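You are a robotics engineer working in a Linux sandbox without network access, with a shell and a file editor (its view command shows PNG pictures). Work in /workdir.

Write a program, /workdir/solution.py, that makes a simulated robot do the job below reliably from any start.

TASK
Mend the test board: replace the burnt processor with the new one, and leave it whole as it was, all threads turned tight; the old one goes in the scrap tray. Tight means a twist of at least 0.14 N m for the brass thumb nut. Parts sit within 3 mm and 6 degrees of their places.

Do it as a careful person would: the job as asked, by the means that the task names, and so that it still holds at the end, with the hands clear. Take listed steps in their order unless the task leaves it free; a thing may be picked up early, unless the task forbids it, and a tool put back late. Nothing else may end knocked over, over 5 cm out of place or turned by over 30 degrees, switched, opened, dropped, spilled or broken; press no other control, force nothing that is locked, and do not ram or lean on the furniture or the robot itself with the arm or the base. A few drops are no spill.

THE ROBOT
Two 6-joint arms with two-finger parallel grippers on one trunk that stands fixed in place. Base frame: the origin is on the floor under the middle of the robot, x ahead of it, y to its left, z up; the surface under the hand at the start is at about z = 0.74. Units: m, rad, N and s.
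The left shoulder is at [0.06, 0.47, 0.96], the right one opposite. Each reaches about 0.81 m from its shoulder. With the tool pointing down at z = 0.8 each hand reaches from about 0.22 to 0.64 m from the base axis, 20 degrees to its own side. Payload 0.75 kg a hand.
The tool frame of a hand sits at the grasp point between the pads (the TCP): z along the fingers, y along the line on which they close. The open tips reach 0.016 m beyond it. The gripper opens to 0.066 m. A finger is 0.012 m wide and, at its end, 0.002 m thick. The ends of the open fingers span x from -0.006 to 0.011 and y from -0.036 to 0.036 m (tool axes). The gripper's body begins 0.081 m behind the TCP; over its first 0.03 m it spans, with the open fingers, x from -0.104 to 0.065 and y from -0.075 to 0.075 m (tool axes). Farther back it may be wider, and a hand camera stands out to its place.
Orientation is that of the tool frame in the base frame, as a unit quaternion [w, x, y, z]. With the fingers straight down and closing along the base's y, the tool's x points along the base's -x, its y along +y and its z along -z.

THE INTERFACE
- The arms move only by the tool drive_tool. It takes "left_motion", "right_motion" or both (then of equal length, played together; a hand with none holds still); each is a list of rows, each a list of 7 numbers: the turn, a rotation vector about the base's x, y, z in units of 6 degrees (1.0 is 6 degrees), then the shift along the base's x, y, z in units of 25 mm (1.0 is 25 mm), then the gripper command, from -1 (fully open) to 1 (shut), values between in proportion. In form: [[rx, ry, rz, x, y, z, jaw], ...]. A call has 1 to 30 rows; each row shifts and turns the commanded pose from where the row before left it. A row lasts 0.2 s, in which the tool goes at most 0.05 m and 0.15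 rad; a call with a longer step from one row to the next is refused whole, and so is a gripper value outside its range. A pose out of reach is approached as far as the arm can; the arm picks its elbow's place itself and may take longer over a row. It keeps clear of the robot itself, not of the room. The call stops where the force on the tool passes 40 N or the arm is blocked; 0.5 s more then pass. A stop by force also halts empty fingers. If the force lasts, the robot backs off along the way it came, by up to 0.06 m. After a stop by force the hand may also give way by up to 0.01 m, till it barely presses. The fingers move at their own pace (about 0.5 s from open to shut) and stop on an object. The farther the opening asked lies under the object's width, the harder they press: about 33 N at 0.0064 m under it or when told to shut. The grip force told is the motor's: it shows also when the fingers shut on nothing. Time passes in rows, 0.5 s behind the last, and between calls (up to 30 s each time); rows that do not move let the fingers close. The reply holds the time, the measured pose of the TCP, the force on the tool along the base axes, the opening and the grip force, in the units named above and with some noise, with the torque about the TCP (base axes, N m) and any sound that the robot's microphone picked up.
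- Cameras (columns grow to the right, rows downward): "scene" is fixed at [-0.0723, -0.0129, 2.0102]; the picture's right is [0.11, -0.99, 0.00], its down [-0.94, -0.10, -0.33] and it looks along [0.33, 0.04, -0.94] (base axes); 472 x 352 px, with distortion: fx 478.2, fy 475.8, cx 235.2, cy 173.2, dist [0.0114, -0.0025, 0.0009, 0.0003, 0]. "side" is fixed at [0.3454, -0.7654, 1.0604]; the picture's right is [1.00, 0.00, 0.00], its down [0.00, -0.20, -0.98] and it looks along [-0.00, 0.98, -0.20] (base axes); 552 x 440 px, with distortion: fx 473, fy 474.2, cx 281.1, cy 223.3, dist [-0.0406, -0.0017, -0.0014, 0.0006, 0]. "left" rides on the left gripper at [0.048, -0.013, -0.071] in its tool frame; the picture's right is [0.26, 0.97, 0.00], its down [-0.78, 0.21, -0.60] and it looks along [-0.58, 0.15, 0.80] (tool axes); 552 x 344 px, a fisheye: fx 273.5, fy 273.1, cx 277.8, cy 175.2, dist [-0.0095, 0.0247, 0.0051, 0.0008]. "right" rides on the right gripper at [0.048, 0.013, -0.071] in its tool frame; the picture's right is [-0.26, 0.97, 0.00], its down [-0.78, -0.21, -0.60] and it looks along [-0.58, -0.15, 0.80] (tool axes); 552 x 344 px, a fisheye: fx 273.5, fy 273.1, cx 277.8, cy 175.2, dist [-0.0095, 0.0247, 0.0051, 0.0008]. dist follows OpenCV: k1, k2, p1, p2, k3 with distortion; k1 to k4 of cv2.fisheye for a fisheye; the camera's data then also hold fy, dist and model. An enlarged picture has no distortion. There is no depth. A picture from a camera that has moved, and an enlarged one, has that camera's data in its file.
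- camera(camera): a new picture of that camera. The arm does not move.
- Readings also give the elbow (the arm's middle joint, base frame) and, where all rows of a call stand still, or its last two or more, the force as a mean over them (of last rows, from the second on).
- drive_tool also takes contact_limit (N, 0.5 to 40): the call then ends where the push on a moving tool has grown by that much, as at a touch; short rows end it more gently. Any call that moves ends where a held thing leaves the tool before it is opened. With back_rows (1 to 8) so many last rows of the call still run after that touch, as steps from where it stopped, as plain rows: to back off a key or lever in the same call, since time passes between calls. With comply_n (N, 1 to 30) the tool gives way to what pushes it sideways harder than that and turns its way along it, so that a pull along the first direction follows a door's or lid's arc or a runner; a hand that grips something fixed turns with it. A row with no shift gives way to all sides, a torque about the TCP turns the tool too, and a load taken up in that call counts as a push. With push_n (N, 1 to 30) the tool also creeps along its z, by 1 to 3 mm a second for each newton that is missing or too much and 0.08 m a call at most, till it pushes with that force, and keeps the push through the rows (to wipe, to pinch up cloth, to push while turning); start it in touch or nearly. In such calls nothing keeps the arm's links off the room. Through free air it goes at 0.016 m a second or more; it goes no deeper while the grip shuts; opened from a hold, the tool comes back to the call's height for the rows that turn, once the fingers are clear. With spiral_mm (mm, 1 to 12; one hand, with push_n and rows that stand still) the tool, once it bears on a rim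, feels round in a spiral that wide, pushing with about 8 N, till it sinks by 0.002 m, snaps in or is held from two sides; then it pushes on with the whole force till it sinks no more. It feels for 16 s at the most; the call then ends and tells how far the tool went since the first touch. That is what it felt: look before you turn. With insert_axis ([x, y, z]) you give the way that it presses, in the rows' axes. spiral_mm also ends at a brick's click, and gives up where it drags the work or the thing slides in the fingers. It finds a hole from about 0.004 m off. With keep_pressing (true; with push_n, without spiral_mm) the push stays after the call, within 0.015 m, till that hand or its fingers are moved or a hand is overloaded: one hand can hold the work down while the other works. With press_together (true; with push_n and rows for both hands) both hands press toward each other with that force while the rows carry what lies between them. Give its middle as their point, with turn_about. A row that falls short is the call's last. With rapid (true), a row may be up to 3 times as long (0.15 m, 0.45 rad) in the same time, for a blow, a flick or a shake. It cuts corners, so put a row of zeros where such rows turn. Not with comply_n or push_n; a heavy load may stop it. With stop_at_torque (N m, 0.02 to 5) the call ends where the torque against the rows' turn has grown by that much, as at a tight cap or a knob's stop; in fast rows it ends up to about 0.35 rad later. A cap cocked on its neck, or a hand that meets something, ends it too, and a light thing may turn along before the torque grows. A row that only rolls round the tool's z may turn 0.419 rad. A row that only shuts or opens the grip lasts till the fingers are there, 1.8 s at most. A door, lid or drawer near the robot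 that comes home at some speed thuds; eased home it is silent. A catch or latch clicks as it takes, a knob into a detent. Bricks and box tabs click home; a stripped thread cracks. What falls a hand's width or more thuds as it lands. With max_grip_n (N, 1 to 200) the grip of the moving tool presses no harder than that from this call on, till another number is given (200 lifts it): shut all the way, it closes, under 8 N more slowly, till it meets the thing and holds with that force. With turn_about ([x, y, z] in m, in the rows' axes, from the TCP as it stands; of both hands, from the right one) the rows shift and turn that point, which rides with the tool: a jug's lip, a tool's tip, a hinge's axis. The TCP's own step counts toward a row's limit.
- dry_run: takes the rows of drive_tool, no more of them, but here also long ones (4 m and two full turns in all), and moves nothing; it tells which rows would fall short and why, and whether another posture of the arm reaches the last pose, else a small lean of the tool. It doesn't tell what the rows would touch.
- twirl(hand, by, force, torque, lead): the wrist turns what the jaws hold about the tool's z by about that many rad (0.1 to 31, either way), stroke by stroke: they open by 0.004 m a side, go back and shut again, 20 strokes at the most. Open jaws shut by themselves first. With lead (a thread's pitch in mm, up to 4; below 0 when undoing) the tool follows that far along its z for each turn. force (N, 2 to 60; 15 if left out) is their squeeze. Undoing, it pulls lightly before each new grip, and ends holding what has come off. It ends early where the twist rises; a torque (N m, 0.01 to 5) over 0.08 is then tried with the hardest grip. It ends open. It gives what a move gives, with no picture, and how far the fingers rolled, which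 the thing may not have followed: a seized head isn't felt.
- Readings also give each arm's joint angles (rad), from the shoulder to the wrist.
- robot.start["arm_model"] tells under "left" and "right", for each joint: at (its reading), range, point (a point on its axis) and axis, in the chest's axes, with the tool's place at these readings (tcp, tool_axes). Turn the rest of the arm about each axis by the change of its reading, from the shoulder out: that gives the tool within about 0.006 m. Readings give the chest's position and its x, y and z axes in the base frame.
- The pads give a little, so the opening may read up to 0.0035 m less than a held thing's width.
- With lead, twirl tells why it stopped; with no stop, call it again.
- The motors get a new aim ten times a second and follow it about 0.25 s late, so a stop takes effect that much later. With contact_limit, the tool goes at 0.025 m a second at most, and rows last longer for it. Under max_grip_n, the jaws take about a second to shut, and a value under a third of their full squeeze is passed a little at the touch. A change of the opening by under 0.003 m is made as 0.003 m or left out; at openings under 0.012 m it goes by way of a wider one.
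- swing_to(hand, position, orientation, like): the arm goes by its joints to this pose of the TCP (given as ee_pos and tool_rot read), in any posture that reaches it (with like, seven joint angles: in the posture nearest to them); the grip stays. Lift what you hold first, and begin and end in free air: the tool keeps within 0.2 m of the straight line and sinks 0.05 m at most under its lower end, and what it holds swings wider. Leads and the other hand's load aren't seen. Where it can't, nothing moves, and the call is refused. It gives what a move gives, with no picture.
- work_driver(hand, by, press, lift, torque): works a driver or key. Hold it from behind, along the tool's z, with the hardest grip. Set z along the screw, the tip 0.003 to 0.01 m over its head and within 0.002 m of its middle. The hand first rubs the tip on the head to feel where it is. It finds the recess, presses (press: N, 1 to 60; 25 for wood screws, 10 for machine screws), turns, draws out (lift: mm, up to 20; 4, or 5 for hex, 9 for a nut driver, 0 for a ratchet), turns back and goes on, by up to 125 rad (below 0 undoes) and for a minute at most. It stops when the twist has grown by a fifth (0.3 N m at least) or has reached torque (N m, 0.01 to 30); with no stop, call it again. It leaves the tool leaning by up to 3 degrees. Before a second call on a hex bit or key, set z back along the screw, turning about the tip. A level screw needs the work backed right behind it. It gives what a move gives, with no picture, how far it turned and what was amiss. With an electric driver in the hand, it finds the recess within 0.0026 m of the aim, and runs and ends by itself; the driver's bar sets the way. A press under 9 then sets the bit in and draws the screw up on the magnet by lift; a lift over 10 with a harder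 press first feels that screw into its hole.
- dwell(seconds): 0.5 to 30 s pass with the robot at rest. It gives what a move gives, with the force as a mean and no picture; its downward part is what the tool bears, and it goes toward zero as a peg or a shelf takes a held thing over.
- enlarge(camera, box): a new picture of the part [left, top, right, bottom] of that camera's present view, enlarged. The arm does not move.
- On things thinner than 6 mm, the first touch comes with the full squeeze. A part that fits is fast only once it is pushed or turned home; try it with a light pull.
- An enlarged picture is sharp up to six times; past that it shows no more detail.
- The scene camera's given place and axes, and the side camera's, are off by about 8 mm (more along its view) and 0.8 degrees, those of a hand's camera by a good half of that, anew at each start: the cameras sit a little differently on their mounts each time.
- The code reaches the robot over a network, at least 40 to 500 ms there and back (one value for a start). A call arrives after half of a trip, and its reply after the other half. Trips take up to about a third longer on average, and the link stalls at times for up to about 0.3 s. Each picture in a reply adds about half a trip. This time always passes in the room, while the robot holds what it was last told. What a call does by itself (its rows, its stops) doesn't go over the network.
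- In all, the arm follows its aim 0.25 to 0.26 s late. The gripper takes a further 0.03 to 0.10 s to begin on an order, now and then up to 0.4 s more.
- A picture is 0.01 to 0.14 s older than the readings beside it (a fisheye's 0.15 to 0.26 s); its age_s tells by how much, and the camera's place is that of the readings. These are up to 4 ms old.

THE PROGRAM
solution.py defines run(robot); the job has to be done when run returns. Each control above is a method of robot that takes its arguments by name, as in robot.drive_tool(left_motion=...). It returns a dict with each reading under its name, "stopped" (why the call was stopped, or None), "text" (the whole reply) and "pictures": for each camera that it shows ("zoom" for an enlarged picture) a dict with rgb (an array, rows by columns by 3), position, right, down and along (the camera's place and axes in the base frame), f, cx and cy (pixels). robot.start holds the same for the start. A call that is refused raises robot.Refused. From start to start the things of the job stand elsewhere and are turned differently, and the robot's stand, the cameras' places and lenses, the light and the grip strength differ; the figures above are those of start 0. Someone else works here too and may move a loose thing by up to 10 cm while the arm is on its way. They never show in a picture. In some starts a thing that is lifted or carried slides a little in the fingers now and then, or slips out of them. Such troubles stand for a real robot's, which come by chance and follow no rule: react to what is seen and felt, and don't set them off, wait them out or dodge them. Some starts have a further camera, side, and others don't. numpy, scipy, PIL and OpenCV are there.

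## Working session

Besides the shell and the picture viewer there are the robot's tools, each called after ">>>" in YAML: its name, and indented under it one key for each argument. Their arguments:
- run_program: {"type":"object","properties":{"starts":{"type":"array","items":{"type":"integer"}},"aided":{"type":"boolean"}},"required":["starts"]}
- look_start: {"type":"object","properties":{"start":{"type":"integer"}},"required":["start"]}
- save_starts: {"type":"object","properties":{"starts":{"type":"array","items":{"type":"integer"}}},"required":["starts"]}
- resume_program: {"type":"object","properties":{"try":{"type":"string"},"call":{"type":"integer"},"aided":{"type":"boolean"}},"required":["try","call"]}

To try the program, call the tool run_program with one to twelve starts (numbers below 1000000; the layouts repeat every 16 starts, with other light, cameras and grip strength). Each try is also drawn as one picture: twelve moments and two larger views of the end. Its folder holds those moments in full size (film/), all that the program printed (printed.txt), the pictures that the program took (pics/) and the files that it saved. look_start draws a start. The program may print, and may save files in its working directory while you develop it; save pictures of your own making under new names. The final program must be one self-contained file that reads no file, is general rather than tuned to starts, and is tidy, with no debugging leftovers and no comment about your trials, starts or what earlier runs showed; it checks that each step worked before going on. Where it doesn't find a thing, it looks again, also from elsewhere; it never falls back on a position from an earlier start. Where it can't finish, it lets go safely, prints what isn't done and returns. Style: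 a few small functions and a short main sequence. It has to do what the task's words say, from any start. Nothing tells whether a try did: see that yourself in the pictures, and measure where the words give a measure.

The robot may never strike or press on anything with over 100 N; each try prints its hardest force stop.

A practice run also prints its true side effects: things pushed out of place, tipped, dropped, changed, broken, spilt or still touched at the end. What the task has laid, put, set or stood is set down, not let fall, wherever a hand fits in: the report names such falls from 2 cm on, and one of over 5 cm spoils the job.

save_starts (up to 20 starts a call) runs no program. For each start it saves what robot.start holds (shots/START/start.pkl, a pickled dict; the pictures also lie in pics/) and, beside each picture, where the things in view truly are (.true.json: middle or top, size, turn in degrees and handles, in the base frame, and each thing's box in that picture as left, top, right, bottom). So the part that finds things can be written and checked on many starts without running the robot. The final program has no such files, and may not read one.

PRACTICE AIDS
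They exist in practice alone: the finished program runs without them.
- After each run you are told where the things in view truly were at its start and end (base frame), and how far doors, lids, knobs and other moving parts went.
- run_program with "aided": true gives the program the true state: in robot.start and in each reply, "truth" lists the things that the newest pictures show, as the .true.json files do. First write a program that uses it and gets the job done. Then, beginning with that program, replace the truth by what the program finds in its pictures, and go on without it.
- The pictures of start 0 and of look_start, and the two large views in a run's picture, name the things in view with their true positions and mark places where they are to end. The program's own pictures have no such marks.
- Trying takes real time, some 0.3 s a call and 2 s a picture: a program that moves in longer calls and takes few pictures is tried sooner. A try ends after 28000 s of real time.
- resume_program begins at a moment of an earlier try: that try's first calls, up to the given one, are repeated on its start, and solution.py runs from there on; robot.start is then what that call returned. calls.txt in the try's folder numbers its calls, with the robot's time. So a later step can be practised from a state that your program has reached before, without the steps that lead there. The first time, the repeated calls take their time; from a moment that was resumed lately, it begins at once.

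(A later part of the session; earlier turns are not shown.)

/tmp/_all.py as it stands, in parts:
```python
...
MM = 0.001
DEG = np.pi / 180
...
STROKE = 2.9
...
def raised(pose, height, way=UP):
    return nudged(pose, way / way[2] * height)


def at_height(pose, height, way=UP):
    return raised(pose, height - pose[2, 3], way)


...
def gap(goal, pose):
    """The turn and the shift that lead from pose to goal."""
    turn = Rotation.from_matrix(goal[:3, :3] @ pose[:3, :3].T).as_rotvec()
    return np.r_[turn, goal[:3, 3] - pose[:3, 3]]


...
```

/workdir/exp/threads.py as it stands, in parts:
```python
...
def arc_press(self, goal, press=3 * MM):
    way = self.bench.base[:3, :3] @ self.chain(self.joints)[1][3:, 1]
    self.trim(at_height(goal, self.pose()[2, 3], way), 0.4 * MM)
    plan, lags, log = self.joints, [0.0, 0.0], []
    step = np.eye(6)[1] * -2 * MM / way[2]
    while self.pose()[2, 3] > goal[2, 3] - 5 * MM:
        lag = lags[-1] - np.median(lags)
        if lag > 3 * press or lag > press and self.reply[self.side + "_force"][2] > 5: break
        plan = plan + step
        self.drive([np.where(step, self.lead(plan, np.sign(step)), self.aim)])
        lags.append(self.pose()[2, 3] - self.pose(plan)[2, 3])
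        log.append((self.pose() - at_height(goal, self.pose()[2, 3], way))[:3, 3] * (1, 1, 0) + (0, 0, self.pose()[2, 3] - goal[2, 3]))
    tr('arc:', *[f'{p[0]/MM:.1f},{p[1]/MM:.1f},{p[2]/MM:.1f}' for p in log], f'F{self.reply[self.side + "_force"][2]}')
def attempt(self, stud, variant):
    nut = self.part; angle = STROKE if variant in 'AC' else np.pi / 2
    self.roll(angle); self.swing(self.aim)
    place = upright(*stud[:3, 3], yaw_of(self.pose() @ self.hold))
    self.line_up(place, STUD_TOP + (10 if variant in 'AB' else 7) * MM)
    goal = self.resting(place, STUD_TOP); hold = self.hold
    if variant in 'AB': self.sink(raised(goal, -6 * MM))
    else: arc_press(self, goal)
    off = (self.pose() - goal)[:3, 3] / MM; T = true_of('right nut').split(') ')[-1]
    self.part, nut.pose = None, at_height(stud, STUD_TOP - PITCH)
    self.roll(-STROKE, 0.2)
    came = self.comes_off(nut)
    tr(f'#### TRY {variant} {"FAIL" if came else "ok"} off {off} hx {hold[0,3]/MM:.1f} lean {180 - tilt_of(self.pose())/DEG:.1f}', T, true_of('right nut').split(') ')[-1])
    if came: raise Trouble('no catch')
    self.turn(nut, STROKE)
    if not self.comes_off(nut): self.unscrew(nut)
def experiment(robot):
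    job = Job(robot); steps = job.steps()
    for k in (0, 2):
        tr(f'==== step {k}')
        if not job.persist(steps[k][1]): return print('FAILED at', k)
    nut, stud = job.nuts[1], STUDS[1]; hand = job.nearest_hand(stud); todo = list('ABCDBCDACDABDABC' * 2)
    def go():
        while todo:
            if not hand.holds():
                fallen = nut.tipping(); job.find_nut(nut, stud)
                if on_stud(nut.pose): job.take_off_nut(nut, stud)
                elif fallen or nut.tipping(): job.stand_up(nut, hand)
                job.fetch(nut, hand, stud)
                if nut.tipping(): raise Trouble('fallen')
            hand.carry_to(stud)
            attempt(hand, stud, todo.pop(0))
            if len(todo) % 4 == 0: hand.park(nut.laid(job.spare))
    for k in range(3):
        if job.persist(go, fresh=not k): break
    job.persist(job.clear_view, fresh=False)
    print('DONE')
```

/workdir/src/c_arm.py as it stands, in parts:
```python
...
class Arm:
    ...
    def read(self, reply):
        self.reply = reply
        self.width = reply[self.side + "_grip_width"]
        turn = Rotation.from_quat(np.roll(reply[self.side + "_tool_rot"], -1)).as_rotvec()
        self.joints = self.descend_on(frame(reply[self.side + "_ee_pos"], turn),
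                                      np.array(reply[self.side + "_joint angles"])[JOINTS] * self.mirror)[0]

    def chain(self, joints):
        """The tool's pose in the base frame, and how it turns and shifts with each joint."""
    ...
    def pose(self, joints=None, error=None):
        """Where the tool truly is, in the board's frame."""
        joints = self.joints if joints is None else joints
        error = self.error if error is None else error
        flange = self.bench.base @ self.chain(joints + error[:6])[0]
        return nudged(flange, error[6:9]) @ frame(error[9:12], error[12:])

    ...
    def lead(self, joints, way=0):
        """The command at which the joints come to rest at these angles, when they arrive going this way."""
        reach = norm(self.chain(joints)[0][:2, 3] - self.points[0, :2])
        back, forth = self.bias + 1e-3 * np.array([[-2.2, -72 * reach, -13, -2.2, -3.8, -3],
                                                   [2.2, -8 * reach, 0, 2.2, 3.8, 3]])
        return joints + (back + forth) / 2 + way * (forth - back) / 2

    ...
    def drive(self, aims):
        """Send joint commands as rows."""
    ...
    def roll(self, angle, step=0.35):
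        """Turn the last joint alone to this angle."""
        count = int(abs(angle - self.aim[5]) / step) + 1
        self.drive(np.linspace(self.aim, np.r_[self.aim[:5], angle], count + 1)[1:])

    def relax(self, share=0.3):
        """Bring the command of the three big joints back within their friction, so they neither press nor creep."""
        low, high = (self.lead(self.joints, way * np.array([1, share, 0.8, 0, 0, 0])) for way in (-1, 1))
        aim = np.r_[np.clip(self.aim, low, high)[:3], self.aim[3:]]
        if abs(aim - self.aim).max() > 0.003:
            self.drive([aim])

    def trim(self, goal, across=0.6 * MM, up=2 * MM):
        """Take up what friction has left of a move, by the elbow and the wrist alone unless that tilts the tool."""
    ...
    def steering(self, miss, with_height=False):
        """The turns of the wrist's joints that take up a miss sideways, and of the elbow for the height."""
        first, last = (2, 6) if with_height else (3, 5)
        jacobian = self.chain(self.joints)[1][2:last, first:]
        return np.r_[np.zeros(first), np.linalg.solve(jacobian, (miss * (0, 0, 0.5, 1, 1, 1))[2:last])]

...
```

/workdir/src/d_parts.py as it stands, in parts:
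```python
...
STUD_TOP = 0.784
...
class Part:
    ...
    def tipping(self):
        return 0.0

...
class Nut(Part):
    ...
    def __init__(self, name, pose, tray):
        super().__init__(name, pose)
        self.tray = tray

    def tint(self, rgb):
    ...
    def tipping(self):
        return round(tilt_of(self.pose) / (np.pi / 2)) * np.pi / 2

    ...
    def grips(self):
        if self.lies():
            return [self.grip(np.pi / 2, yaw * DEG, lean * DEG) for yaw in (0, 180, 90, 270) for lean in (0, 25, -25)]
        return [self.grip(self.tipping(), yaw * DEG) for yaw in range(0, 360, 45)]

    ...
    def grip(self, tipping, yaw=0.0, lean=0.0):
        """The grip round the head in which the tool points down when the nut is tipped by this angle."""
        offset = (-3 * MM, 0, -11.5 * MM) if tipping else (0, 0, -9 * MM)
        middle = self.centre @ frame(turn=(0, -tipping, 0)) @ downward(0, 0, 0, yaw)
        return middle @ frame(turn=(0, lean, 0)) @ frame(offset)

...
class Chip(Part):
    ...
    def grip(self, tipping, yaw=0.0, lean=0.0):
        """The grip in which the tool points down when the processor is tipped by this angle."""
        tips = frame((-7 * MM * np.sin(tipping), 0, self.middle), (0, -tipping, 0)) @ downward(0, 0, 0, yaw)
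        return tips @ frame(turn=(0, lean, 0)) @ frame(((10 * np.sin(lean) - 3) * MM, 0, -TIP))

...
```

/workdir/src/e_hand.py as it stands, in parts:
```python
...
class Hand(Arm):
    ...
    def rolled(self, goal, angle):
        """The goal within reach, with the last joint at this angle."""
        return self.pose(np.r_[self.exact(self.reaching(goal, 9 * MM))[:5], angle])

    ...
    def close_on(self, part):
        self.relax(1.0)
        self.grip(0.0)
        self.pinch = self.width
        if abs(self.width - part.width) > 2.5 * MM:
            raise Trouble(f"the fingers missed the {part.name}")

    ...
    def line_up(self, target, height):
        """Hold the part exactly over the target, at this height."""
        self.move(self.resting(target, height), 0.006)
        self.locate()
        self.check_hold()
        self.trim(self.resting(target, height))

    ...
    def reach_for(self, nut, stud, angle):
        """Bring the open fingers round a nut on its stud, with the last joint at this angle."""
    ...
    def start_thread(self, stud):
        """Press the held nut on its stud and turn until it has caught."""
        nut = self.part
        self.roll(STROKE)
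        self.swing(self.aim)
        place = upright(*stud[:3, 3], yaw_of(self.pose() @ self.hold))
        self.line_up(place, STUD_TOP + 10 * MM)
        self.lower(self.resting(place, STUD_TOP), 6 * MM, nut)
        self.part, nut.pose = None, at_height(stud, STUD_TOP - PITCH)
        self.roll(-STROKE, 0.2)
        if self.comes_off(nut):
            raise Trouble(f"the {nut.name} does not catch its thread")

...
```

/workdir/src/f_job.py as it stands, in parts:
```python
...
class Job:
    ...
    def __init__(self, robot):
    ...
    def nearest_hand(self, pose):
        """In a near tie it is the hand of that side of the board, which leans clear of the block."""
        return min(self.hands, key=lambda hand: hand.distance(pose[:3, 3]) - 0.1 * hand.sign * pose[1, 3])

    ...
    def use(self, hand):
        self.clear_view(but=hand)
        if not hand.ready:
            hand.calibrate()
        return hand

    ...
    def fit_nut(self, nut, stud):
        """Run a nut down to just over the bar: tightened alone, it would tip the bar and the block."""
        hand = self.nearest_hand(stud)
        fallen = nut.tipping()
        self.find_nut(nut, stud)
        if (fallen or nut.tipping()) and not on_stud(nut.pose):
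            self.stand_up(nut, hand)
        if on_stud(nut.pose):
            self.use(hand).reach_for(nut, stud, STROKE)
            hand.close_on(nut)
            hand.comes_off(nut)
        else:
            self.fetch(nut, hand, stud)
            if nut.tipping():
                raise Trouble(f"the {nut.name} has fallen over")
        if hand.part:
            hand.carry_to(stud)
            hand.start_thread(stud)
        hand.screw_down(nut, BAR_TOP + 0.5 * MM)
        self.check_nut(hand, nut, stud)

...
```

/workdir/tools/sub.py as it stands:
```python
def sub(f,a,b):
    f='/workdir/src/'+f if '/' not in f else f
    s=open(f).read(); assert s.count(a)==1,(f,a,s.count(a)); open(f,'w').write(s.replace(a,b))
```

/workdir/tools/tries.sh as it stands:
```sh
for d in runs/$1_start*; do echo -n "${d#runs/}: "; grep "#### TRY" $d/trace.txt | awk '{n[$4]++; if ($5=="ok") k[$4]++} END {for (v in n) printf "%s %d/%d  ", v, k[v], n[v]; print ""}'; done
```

```bash
cd /workdir && python3 - <<'E'
exec(open('/workdir/tools/sub.py').read())
sub('d_parts.py','''        super().__init__(name, pose)
        self.tray = tray
''','''        super().__init__(name, pose)
        self.tray, self.slant = tray, 0.0
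''')
sub('d_parts.py','return [self.grip(self.tipping(), yaw * DEG) for yaw in range(0, 360, 45)]','return [self.grip(self.tipping(), yaw * DEG, self.slant) for yaw in range(0, 360, 45)]')
sub('e_hand.py','''        self.relax(1.0)
        self.grip(0.0)''','''        self.relax(1.0 if part.sink else 0.3)
        self.grip(0.0)''')
sub('e_hand.py','''        """Press the held nut on its stud and turn until it has caught."""
        nut = self.part
        self.roll(STROKE)
''','''        """Press the held nut on its stud and turn until it has caught.

        Unless the nut is held aslant, the fingers close along the arm, where its jerks cannot tip the nut in them.
        """
        nut = self.part
        self.roll(0 if abs(nut.slant) > 3 * DEG else np.pi / 2)
''')
sub('f_job.py','''        hand = self.nearest_hand(stud)
        fallen = nut.tipping()
''','''        hand = self.nearest_hand(stud)
        nut.slant = hand.rolled(stud @ nut.grip(0), 0)[2, 0]  # so it is upright even if the hand has to lean
        fallen = nut.tipping()
''')
sub('f_job.py','''            self.use(hand).reach_for(nut, stud, STROKE)
            hand.close_on(nut)''','''            self.use(hand).reach_for(nut, stud, 0)
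            hand.close_on(nut)''')
import re
s=open('exp/threads.py').read()
s=s.replace('''    self.trim(at_height(goal, self.pose()[2, 3], way), 0.4 * MM)
''','')
s=s.replace('''        self.drive([np.where(step, self.lead(plan, np.sign(step)), self.aim)])
''','''        steer = self.steering(gap(at_height(goal, self.pose()[2, 3], way), self.pose())) * (len(log) < 1 or height - self.pose()[2, 3] > MM or self.pose()[2, 3] > goal[2, 3] + 2 * MM)
        height = self.pose()[2, 3]
        self.drive([np.where(step, self.lead(plan, np.sign(step)), self.aim + 0.7 * steer)])
''')
s=s.replace("angle = STROKE if variant in 'AC' else np.pi / 2","angle = 0 if abs(nut.slant) > 3 * DEG else np.pi / 2")
s=s.replace("self.line_up(place, STUD_TOP + (10 if variant in 'AB' else 7) * MM)","""if variant == 'S': self.line_up(place, STUD_TOP + 10 * MM)
    else:
        way = self.bench.base[:3, :3] @ self.chain(self.joints)[1][3:, 1]
        self.line_up(raised(place, 10 * MM, way), STUD_TOP + 10 * MM)""")
s=s.replace("if variant in 'AB': self.sink","if variant == 'S': self.sink")
s=s.replace("hx {hold[0,3]/MM:.1f}","hx {hold[0,3]/MM:.1f} hz {hold[2,3]/MM:.0f} ht {hold[0,2]/DEG:.0f}")
s=s.replace("list('ABCDBCDACDABDABC' * 2)","list('SR' * 9); nut.slant = hand.rolled(stud @ nut.grip(0), 0)[2, 0]")
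s=s.replace("if len(todo) % 4 == 0: hand.park","hand.park")
open('exp/threads.py','w').write(s)
E
tools/build.sh exp/threads.py; sed -n 1,40p exp/threads.py | cut -c1-150
```

```text
RESUME = None
def arc_press(self, goal, press=3 * MM):
    way = self.bench.base[:3, :3] @ self.chain(self.joints)[1][3:, 1]
    plan, lags, log = self.joints, [0.0, 0.0], []
    step = np.eye(6)[1] * -2 * MM / way[2]
    while self.pose()[2, 3] > goal[2, 3] - 5 * MM:
        lag = lags[-1] - np.median(lags)
        if lag > 3 * press or lag > press and self.reply[self.side + "_force"][2] > 5: break
        plan = plan + step
        steer = self.steering(gap(at_height(goal, self.pose()[2, 3], way), self.pose())) * (len(log) < 1 or height - self.pose()[2, 3] > MM or self.po
        height = self.pose()[2, 3]
        self.drive([np.where(step, self.lead(plan, np.sign(step)), self.aim + 0.7 * steer)])
        lags.append(self.pose()[2, 3] - self.pose(plan)[2, 3])
        log.append((self.pose() - at_height(goal, self.pose()[2, 3], way))[:3, 3] * (1, 1, 0) + (0, 0, self.pose()[2, 3] - goal[2, 3]))
    tr('arc:', *[f'{p[0]/MM:.1f},{p[1]/MM:.1f},{p[2]/MM:.1f}' for p in log], f'F{self.reply[self.side + "_force"][2]}')
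def attempt(self, stud, variant):
    nut = self.part; angle = 0 if abs(nut.slant) > 3 * DEG else np.pi / 2
    self.roll(angle); self.swing(self.aim)
    place = upright(*stud[:3, 3], yaw_of(self.pose() @ self.hold))
    if variant == 'S': self.line_up(place, STUD_TOP + 10 * MM)
    else:
        way = self.bench.base[:3, :3] @ self.chain(self.joints)[1][3:, 1]
        self.line_up(raised(place, 10 * MM, way), STUD_TOP + 10 * MM)
    goal = self.resting(place, STUD_TOP); hold = self.hold
    if variant == 'S': self.sink(raised(goal, -6 * MM))
    else: arc_press(self, goal)
    off = (self.pose() - goal)[:3, 3] / MM; T = true_of('right nut').split(') ')[-1]
    self.part, nut.pose = None, at_height(stud, STUD_TOP - PITCH)
    self.roll(-STROKE, 0.2)
    came = self.comes_off(nut)
    tr(f'#### TRY {variant} {"FAIL" if came else "ok"} off {off} hx {hold[0,3]/MM:.1f} hz {hold[2,3]/MM:.0f} ht {hold[0,2]/DEG:.0f} lean {180 - tilt_o
    if came: raise Trouble('no catch')
    self.turn(nut, STROKE)
    if not self.comes_off(nut): self.unscrew(nut)
def experiment(robot):
    job = Job(robot); steps = job.steps()
    for k in (0, 2):
        tr(f'==== step {k}')
        if not job.persist(steps[k][1]): return print('FAILED at', k)
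    nut, stud = job.nuts[1], STUDS[1]; hand = job.nearest_hand(stud); todo = list('SR' * 9); nut.slant = hand.rolled(stud @ nut.grip(0), 0)[2, 0]
```

>>> run_program:
  starts: [411,267,266,282,412,288]
  aided: true

```text
start 411: the program ran to its end; ended at 3178 s after 2083 calls; force stops 2, the hardest at 40 N; side effects: none; picture: runs/086_start411/film.png
truly, at the start (base frame, m): new processor middle [0.302, 0.016, 0.755], turned -81.0 degrees; finned aluminium block middle [0.462, 0.062, 0.78], turned -90.0 degrees; black clamp bar middle [0.462, 0.062, 0.773], turned -90.0 degrees; brass thumb nut middle [0.462, 0.122, 0.788], turned -90.0 degrees; brass thumb nut middle [0.462, 0.002, 0.788], turned -90.0 degrees; rig scrap top [0.487, -0.138, 0.744], turned -90.0 degrees; pink chip rest middle [0.302, 0.016, 0.746], turned -81.0 degrees; scrap tray middle [0.487, -0.138, 0.751], turned -90.0 degrees; pink chip rest middle [0.312, 0.267, 0.746], turned -90.0 degrees; black blower middle [0.317, -0.315, 0.745], turned -98.0 degrees; disk caddy middle [0.437, -0.313, 0.745], turned -87.0 degrees; swab tube middle [0.365, 0.457, 0.781], turned -90.0 degrees; test board leaflet middle [0.693, -0.077, 0.873], turned -91.0 degrees; green swab lid middle [0.365, 0.513, 0.748], turned -90.0 degrees; copper heat pipe middle [0.547, -0.408, 0.753], turned -90.0 degrees; yellow dusting brush middle [0.365, 0.57, 0.785], turned -90.0 degrees
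truly, at the end (base frame, m): new processor middle [0.298, 0.017, 0.755], turned -90.0 degrees; finned aluminium block middle [0.462, 0.062, 0.78], turned -90.0 degrees; black clamp bar middle [0.462, 0.062, 0.774], turned -90.0 degrees; brass thumb nut middle [0.462, 0.122, 0.788], turned -90.0 degrees; brass thumb nut middle [0.462, 0.002, 0.793], turned -139.0 degrees; rig scrap top [0.487, -0.138, 0.744], turned -90.0 degrees; yellow dusting brush middle [0.365, 0.57, 0.785], turned -90.0 degrees; swab tube middle [0.365, 0.457, 0.781], turned -90.0 degrees; green swab lid middle [0.365, 0.513, 0.748], turned -90.0 degrees; blue main board middle [0.377, -0.46, 0.748], turned -88.0 degrees; black blower middle [0.317, -0.315, 0.745], turned -98.0 degrees; pink chip rest middle [0.312, 0.267, 0.746], turned -90.0 degrees; disk caddy middle [0.437, -0.313, 0.745], turned -87.0 degrees; pink cooler rest middle [0.547, -0.41, 0.748], turned -90.0 degrees; copper heat pipe middle [0.547, -0.408, 0.753], turned -90.0 degrees; white cleaning caddy middle [0.55, 0.59, 0.754], turned -90.0 degrees
DONE

start 267: the program ran to its end; ended at 2900 s after 2456 calls; force stops 0; side effects: none; picture: runs/086_start267/film.png
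truly, at the start (base frame, m): new processor middle [0.302, 0.016, 0.755], turned -81.0 degrees; finned aluminium block middle [0.462, 0.062, 0.78], turned -90.0 degrees; black clamp bar middle [0.462, 0.062, 0.773], turned -90.0 degrees; brass thumb nut middle [0.462, 0.122, 0.788], turned -90.0 degrees; brass thumb nut middle [0.462, 0.002, 0.788], turned -90.0 degrees; rig scrap top [0.487, -0.138, 0.744], turned -90.0 degrees; pink chip rest middle [0.312, 0.267, 0.746], turned -90.0 degrees; pink chip rest middle [0.302, 0.016, 0.746], turned -81.0 degrees; swab tube middle [0.365, 0.457, 0.781], turned -90.0 degrees; black blower middle [0.317, -0.315, 0.745], turned -98.0 degrees; scrap tray middle [0.487, -0.138, 0.751], turned -90.0 degrees; disk caddy middle [0.437, -0.313, 0.745], turned -87.0 degrees; green swab lid middle [0.365, 0.513, 0.748], turned -90.0 degrees; yellow dusting brush middle [0.365, 0.57, 0.785], turned -90.0 degrees
truly, at the end (base frame, m): new processor middle [0.302, 0.016, 0.755], turned -81.0 degrees; finned aluminium block middle [0.462, 0.062, 0.78], turned -90.0 degrees; black clamp bar middle [0.462, 0.063, 0.774], turned -90.0 degrees; brass thumb nut middle [0.462, 0.122, 0.788], turned -90.0 degrees; brass thumb nut middle [0.296, -0.044, 0.75], turned 13.0 degrees; rig scrap top [0.487, -0.138, 0.744], turned -90.0 degrees; yellow dusting brush middle [0.365, 0.57, 0.785], turned -90.0 degrees; swab tube middle [0.365, 0.457, 0.781], turned -90.0 degrees; green swab lid middle [0.365, 0.513, 0.748], turned -90.0 degrees; orange spray cap middle [0.365, 0.625, 0.752], turned -90.0 degrees; blue main board middle [0.377, -0.46, 0.748], turned -88.0 degrees; blue spray bottle middle [0.365, 0.685, 0.793], turned -90.0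 degrees; black blower middle [0.317, -0.315, 0.745], turned -98.0 degrees; disk caddy middle [0.437, -0.313, 0.745], turned -87.0 degrees; pink chip rest middle [0.312, 0.267, 0.746], turned -90.0 degrees; pink cooler rest middle [0.547, -0.41, 0.748], turned -90.0 degrees
DONE

start 266: the program ran to its end; ended at 2651 s after 2067 calls; force stops 2, the hardest at 40 N; side effects: none; picture: runs/086_start266/film.png
truly, at the start (base frame, m): new processor middle [0.315, -0.034, 0.755], turned -96.0 degrees; finned aluminium block middle [0.462, 0.062, 0.78], turned -90.0 degrees; black clamp bar middle [0.462, 0.062, 0.773], turned -90.0 degrees; brass thumb nut middle [0.462, 0.122, 0.788], turned -90.0 degrees; brass thumb nut middle [0.462, 0.002, 0.788], turned -90.0 degrees; rig scrap top [0.487, -0.138, 0.744], turned -90.0 degrees; pink chip rest middle [0.315, -0.034, 0.746], turned -96.0 degrees; scrap tray middle [0.487, -0.138, 0.751], turned -90.0 degrees; black blower middle [0.317, -0.315, 0.745], turned -98.0 degrees; disk caddy middle [0.437, -0.313, 0.745], turned -87.0 degrees; pink chip rest middle [0.312, 0.267, 0.746], turned -90.0 degrees; copper heat pipe middle [0.547, -0.408, 0.753], turned -90.0 degrees; swab tube middle [0.365, 0.457, 0.781], turned -90.0 degrees; blue main board middle [0.377, -0.46, 0.748], turned -88.0 degrees; pink cooler rest middle [0.547, -0.41, 0.748], turned -90.0 degrees
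truly, at the end (base frame, m): new processor middle [0.315, -0.034, 0.755], turned -96.0 degrees; finned aluminium block middle [0.462, 0.062, 0.78], turned -90.0 degrees; black clamp bar middle [0.462, 0.062, 0.774], turned -90.0 degrees; brass thumb nut middle [0.462, 0.122, 0.788], turned -90.0 degrees; brass thumb nut middle [0.462, 0.002, 0.793], turned -33.0 degrees; rig scrap top [0.487, -0.138, 0.744], turned -90.0 degrees; yellow dusting brush middle [0.365, 0.57, 0.785], turned -90.0 degrees; swab tube middle [0.365, 0.457, 0.781], turned -90.0 degrees; green swab lid middle [0.365, 0.513, 0.748], turned -90.0 degrees; blue main board middle [0.377, -0.46, 0.748], turned -88.0 degrees; orange spray cap middle [0.365, 0.625, 0.752], turned -90.0 degrees; black blower middle [0.317, -0.315, 0.745], turned -98.0 degrees; pink chip rest middle [0.312, 0.267, 0.746], turned -90.0 degrees; disk caddy middle [0.437, -0.313, 0.745], turned -87.0 degrees; pink cooler rest middle [0.547, -0.41, 0.748], turned -90.0 degrees; copper heat pipe middle [0.547, -0.408, 0.753], turned -90.0 degrees
DONE

start 282: the program ran to its end; ended at 3508 s after 2342 calls; force stops 8, the hardest at 40 N; side effects: none; picture: runs/086_start282/film.png
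truly, at the start (base frame, m): new processor middle [0.315, -0.034, 0.755], turned -96.0 degrees; finned aluminium block middle [0.462, 0.062, 0.78], turned -90.0 degrees; black clamp bar middle [0.462, 0.062, 0.773], turned -90.0 degrees; brass thumb nut middle [0.462, 0.122, 0.788], turned -90.0 degrees; brass thumb nut middle [0.462, 0.002, 0.788], turned -90.0 degrees; rig scrap top [0.487, -0.138, 0.744], turned -90.0 degrees; pink chip rest middle [0.315, -0.034, 0.746], turned -96.0 degrees; pink chip rest middle [0.312, 0.267, 0.746], turned -90.0 degrees; scrap tray middle [0.487, -0.138, 0.751], turned -90.0 degrees; black blower middle [0.317, -0.315, 0.745], turned -98.0 degrees; disk caddy middle [0.437, -0.313, 0.745], turned -87.0 degrees; swab tube middle [0.365, 0.457, 0.781], turned -90.0 degrees; test board leaflet middle [0.72, 0.113, 0.873], turned -90.0 degrees; copper heat pipe middle [0.547, -0.408, 0.753], turned -90.0 degrees; blue main board middle [0.377, -0.46, 0.748], turned -88.0 degrees
truly, at the end (base frame, m): new processor middle [0.315, -0.034, 0.755], turned -96.0 degrees; finned aluminium block middle [0.462, 0.062, 0.78], turned -90.0 degrees; black clamp bar middle [0.462, 0.062, 0.774], turned -90.0 degrees; brass thumb nut middle [0.462, 0.122, 0.788], turned -90.0 degrees; brass thumb nut middle [0.462, 0.002, 0.793], turned 113.0 degrees; rig scrap top [0.487, -0.138, 0.744], turned -90.0 degrees; yellow dusting brush middle [0.365, 0.57, 0.785], turned -90.0 degrees; swab tube middle [0.365, 0.457, 0.781], turned -90.0 degrees; green swab lid middle [0.365, 0.513, 0.748], turned -90.0 degrees; blue main board middle [0.377, -0.46, 0.748], turned -88.0 degrees; orange spray cap middle [0.365, 0.625, 0.752], turned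 -90.0 degrees; blue spray bottle middle [0.365, 0.685, 0.793], turned -90.0 degrees; black blower middle [0.317, -0.315, 0.745], turned -98.0 degrees; pink chip rest middle [0.312, 0.267, 0.746], turned -90.0 degrees; disk caddy middle [0.437, -0.313, 0.745], turned -87.0 degrees; pink cooler rest middle [0.547, -0.41, 0.748], turned -90.0 degrees
DONE

start 412: the program ran to its end; ended at 2055 s after 1732 calls; force stops 1, the hardest at 40 N; side effects: none; picture: runs/086_start412/film.png
truly, at the start (base frame, m): new processor middle [0.323, -0.138, 0.755], turned -119.0 degrees; finned aluminium block middle [0.412, 0.112, 0.78], turned -90.0 degrees; black clamp bar middle [0.412, 0.112, 0.773], turned -90.0 degrees; brass thumb nut middle [0.412, 0.172, 0.788], turned -90.0 degrees; brass thumb nut middle [0.412, 0.052, 0.788], turned -90.0 degrees; rig scrap top [0.437, -0.088, 0.744], turned -90.0 degrees; pink chip rest middle [0.323, -0.138, 0.746], turned -119.0 degrees; scrap tray middle [0.437, -0.088, 0.751], turned -90.0 degrees; pink chip rest middle [0.262, 0.317, 0.746], turned -90.0 degrees; disk caddy middle [0.387, -0.263, 0.745], turned -87.0 degrees; black blower middle [0.267, -0.265, 0.745], turned -98.0 degrees; swab tube middle [0.315, 0.507, 0.781], turned -90.0 degrees; copper heat pipe middle [0.497, -0.358, 0.753], turned -90.0 degrees; test board leaflet middle [0.735, -0.022, 0.873], turned -88.0 degrees; green swab lid middle [0.315, 0.563, 0.748], turned -90.0 degrees; pink cooler rest middle [0.497, -0.36, 0.748], turned -90.0 degrees
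truly, at the end (base frame, m): new processor middle [0.323, -0.138, 0.755], turned -119.0 degrees; finned aluminium block middle [0.412, 0.112, 0.78], turned -90.0 degrees; black clamp bar middle [0.412, 0.112, 0.774], turned -90.0 degrees; brass thumb nut middle [0.412, 0.172, 0.788], turned -90.0 degrees; brass thumb nut middle [0.363, -0.035, 0.75], turned -83.0 degrees; rig scrap top [0.437, -0.088, 0.744], turned -90.0 degrees; swab tube middle [0.315, 0.507, 0.781], turned -90.0 degrees; yellow dusting brush middle [0.315, 0.62, 0.785], turned -90.0 degrees; blue main board middle [0.327, -0.41, 0.748], turned -88.0 degrees; blue spray bottle middle [0.315, 0.735, 0.793], turned -90.0 degrees; pink chip rest middle [0.262, 0.317, 0.746], turned -90.0 degrees; pink cooler rest middle [0.497, -0.36, 0.748], turned -90.0 degrees; black blower middle [0.267, -0.265, 0.745], turned -98.0 degrees; white cleaning caddy middle [0.5, 0.64, 0.754], turned -90.0 degrees; copper heat pipe middle [0.497, -0.358, 0.753], turned -90.0 degrees; disk caddy middle [0.387, -0.263, 0.745], turned -87.0 degrees
DONE

start 288: the program ran to its end; ended at 2456 s after 1847 calls; force stops 2, the hardest at 40 N; side effects: none; picture: runs/086_start288/film.png
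truly, at the start (base frame, m): new processor middle [0.267, 0.008, 0.755], turned -86.0 degrees; finned aluminium block middle [0.412, 0.112, 0.78], turned -90.0 degrees; black clamp bar middle [0.412, 0.112, 0.773], turned -90.0 degrees; brass thumb nut middle [0.412, 0.172, 0.788], turned -90.0 degrees; brass thumb nut middle [0.412, 0.052, 0.788], turned -90.0 degrees; rig scrap top [0.437, -0.088, 0.744], turned -90.0 degrees; scrap tray middle [0.437, -0.088, 0.751], turned -90.0 degrees; disk caddy middle [0.387, -0.263, 0.745], turned -87.0 degrees; pink chip rest middle [0.267, 0.008, 0.746], turned -86.0 degrees; black blower middle [0.267, -0.265, 0.745], turned -98.0 degrees; copper heat pipe middle [0.497, -0.358, 0.753], turned -90.0 degrees; pink cooler rest middle [0.497, -0.36, 0.748], turned -90.0 degrees; pink chip rest middle [0.262, 0.317, 0.746], turned -90.0 degrees; test board leaflet middle [0.689, 0.059, 0.873], turned -72.0 degrees; blue main board middle [0.327, -0.41, 0.748], turned -88.0 degrees; left lid hinge middle [0.597, -0.395, 0.766], turned -95.0 degrees
truly, at the end (base frame, m): new processor middle [0.268, 0.001, 0.755], turned -86.0 degrees; finned aluminium block middle [0.412, 0.112, 0.78], turned -90.0 degrees; black clamp bar middle [0.412, 0.112, 0.774], turned -90.0 degrees; brass thumb nut middle [0.412, 0.172, 0.788], turned -90.0 degrees; brass thumb nut middle [0.294, 0.166, 0.75], turned 169.0 degrees; rig scrap top [0.437, -0.088, 0.744], turned -90.0 degrees; swab tube middle [0.315, 0.507, 0.781], turned -90.0 degrees; yellow dusting brush middle [0.315, 0.62, 0.785], turned -90.0 degrees; blue main board middle [0.327, -0.41, 0.748], turned -88.0 degrees; blue spray bottle middle [0.315, 0.735, 0.793],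 turned -90.0 degrees; pink chip rest middle [0.262, 0.317, 0.746], turned -90.0 degrees; pink cooler rest middle [0.497, -0.36, 0.748], turned -90.0 degrees; black blower middle [0.267, -0.265, 0.745], turned -98.0 degrees; disk caddy middle [0.387, -0.263, 0.745], turned -87.0 degrees; copper heat pipe middle [0.497, -0.358, 0.753], turned -90.0 degrees; white cleaning caddy middle [0.5, 0.64, 0.754], turned -90.0 degrees
DONE
```

```bash
cd /workdir; tools/tries.sh 086; grep "#### TRY . FAIL" runs/086_start*/trace.txt | cut -c15-160 | sed 's/.trace.txt//; s/#### TRY//'; for d in runs/086*; do grep -h RECOVER $d/trace.txt | cut -c18-75 | sed 's/row [0-9]*//'; done | sort | uniq -c | sort -rn;  for s in 411 266 282 412 288; do echo == $s; grep -h -A4 "!! \[.*\(force on\|blocked\)" runs/086_start$s/trace.txt | grep "xx [a-z_]*:" | grep -v "xx drive" | cut -c1-22 | tr '\n' ' '; done
```

```text
086_start266: R 7/7  S 8/9  
086_start267: R 9/9  S 5/9  
086_start282: R 4/4  S 4/5  
086_start288: R 9/9  S 7/7  
086_start411: R 7/8  S 5/9  
086_start412: R 9/9  S 8/8  
266:1418  S FAIL off [ 0.4 -0.5 -0.4] hx 3.3 hz 23 ht -7 lean 6.9 (2,-62,41 y261 t8) (-9,-67,38 y98 t26)
267:1356  S FAIL off [ 0.1 -0.5 -0.2] hx 1.6 hz 24 ht -10 lean 8.3 (1,-58,41 y-73 t8) (5,-71,37 y118 t25)
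267:1645  S FAIL off [ 0.  -0.1  0.2] hx 1.1 hz 23 ht -10 lean 8.8 (1,-58,41 y18 t7) (5,-69,39 y214 t26)
267:1929  S FAIL off [-0.7 -1.2  0.2] hx 1.1 hz 21 ht -9 lean 8.2 (0,-59,42 y170 t7) (5,-71,39 y5 t24)
267:2221  S FAIL off [-0.3 -0.3 -0.3] hx 2.9 hz 22 ht -9 lean 8.3 (1,-59,41 y-77 t7) (7,-69,38 y114 t26)
282:1220  S FAIL off [-0.8 -0.5  0.4] hx 1.0 hz 22 ht -8 lean 7.6 (0,-60,42 y12 t0) (0,-60,42 y198 t0)
411:1039  S FAIL off [ 0.3  0.9 -0.3] hx 1.3 hz 23 ht -7 lean 7.1 (2,-61,40 y188 t10) (-9,-62,40 y20 t24)
411:1420  S FAIL off [ 0.6 -0.8  0.9] hx 1.1 hz 23 ht -7 lean 8.3 (1,-61,43 y36 t8) (-3,-63,46 y230 t9)
411:1613  S FAIL off [-0.2  0.6  1.6] hx 0.9 hz 20 ht -7 lean 6.8 (1,-61,42 y24 t12) (-4,-56,48 y219 t2)
411:1793  S FAIL off [0.  0.1 0.1] hx 1.8 hz 24 ht -7 lean 7.1 (1,-62,41 y-5 t6) (-7,-62,44 y188 t21)
411:2072  R FAIL off [ 0.2 -0.2 -0.7] hx 3.0 hz 23 ht -8 lean 6.7 (0,-60,42 y128 t0) (0,-60,42 y-48 t0)
     11  the right nut is not at its last place
     11  no catch
     10  the right nut is nowhere to be seen
      8  stopped in  (right hand): the force on the tool pass
      7  stopped in  (left hand): the force on the tool passe
      2  the right nut is not as it should be
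      1  something is in the way at the right nut
== 411
 697    xx comes_off:  == 266
1810    xx comes_off:  2056    xx comes_off:  == 282
1079    xx comes_off:  == 412
== 288
```

```bash
cd /workdir && ls src exp tools bak && wc -l src/*.py && cat exp/threads.py
```

```text
bak:
src_050
src_051b
src_055
src_066
src_069
src_072
src_076
src_078
src_080
src_083

exp:
blocks.py
chips.py
drops.py
e1.py
e10.py
e11.py
e12.py
e13.py
e2.py
e3.py
e4.py
e5.py
e6.py
e7.py
e8.py
e9.py
flip.py
full.py
geom.py
lean.py
lib.py
lid.py
near.py
nut2.py
nutpics.py
one.py
peek.py
plat.py
probe.py
stretch.py
threads.py
topple.py
twist.py

src:
a_base.py
b_view.py
c_arm.py
d_parts.py
e_hand.py
f_job.py
z_dev.py

tools:
ba.py
build.sh
cam.py
cmd.py
d.sh
devlib.py
e.sh
files.py
fingerstress.py
fingertest.py
fits.py
gauge.py
handtest.py
kin.py
l.py
loc.py
minx.py
mkfingers.py
mkhand.py
mkscene.py
mont.py
nutdata.py
parktest.py
pics.py
plot.py
poses.py
pushes.py
room.py
roomtest.py
s.sh
sceneshow.py
scenetest.py
stands.py
sub.py
t.sh
threads.py
tries.sh
turntest.py
x.sh
  137 src/a_base.py
  267 src/b_view.py
  344 src/c_arm.py
  385 src/d_parts.py
  311 src/e_hand.py
  341 src/f_job.py
  117 src/z_dev.py
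 1902 total
RESUME = None
def arc_press(self, goal, press=3 * MM):
    way = self.bench.base[:3, :3] @ self.chain(self.joints)[1][3:, 1]
    plan, lags, log = self.joints, [0.0, 0.0], []
    step = np.eye(6)[1] * -2 * MM / way[2]
    while self.pose()[2, 3] > goal[2, 3] - 5 * MM:
        lag = lags[-1] - np.median(lags)
        if lag > 3 * press or lag > press and self.reply[self.side + "_force"][2] > 5: break
        plan = plan + step
        steer = self.steering(gap(at_height(goal, self.pose()[2, 3], way), self.pose())) * (len(log) < 1 or height - self.pose()[2, 3] > MM or self.pose()[2, 3] > goal[2, 3] + 2 * MM)
        height = self.pose()[2, 3]
        self.drive([np.where(step, self.lead(plan, np.sign(step)), self.aim + 0.7 * steer)])
        lags.append(self.pose()[2, 3] - self.pose(plan)[2, 3])
        log.append((self.pose() - at_height(goal, self.pose()[2, 3], way))[:3, 3] * (1, 1, 0) + (0, 0, self.pose()[2, 3] - goal[2, 3]))
    tr('arc:', *[f'{p[0]/MM:.1f},{p[1]/MM:.1f},{p[2]/MM:.1f}' for p in log], f'F{self.reply[self.side + "_force"][2]}')
def attempt(self, stud, variant):
    nut = self.part; angle = 0 if abs(nut.slant) > 3 * DEG else np.pi / 2
    self.roll(angle); self.swing(self.aim)
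    place = upright(*stud[:3, 3], yaw_of(self.pose() @ self.hold))
    if variant == 'S': self.line_up(place, STUD_TOP + 10 * MM)
    else:
        way = self.bench.base[:3, :3] @ self.chain(self.joints)[1][3:, 1]
        self.line_up(raised(place, 10 * MM, way), STUD_TOP + 10 * MM)
    goal = self.resting(place, STUD_TOP); hold = self.hold
    if variant == 'S': self.sink(raised(goal, -6 * MM))
    else: arc_press(self, goal)
    off = (self.pose() - goal)[:3, 3] / MM; T = true_of('right nut').split(') ')[-1]
    self.part, nut.pose = None, at_height(stud, STUD_TOP - PITCH)
    self.roll(-STROKE, 0.2)
    came = self.comes_off(nut)
    tr(f'#### TRY {variant} {"FAIL" if came else "ok"} off {off} hx {hold[0,3]/MM:.1f} hz {hold[2,3]/MM:.0f} ht {hold[0,2]/DEG:.0f} lean {180 - tilt_of(self.pose())/DEG:.1f}', T, true_of('right nut').split(') ')[-1])
    if came: raise Trouble('no catch')
    self.turn(nut, STROKE)
    if not self.comes_off(nut): self.unscrew(nut)
def experiment(robot):
    job = Job(robot); steps = job.steps()
    for k in (0, 2):
        tr(f'==== step {k}')
        if not job.persist(steps[k][1]): return print('FAILED at', k)
    nut, stud = job.nuts[1], STUDS[1]; hand = job.nearest_hand(stud); todo = list('SR' * 9); nut.slant = hand.rolled(stud @ nut.grip(0), 0)[2, 0]
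    def go():
        while todo:
            if not hand.holds():
                fallen = nut.tipping(); job.find_nut(nut, stud)
                if on_stud(nut.pose): job.take_off_nut(nut, stud)
                elif fallen or nut.tipping(): job.stand_up(nut, hand)
                job.fetch(nut, hand, stud)
                if nut.tipping(): raise Trouble('fallen')
            hand.carry_to(stud)
            attempt(hand, stud, todo.pop(0))
            hand.park(nut.laid(job.spare))
    for k in range(3):
        if job.persist(go, fresh=not k): break
    job.persist(job.clear_view, fresh=False)
    print('DONE')
```

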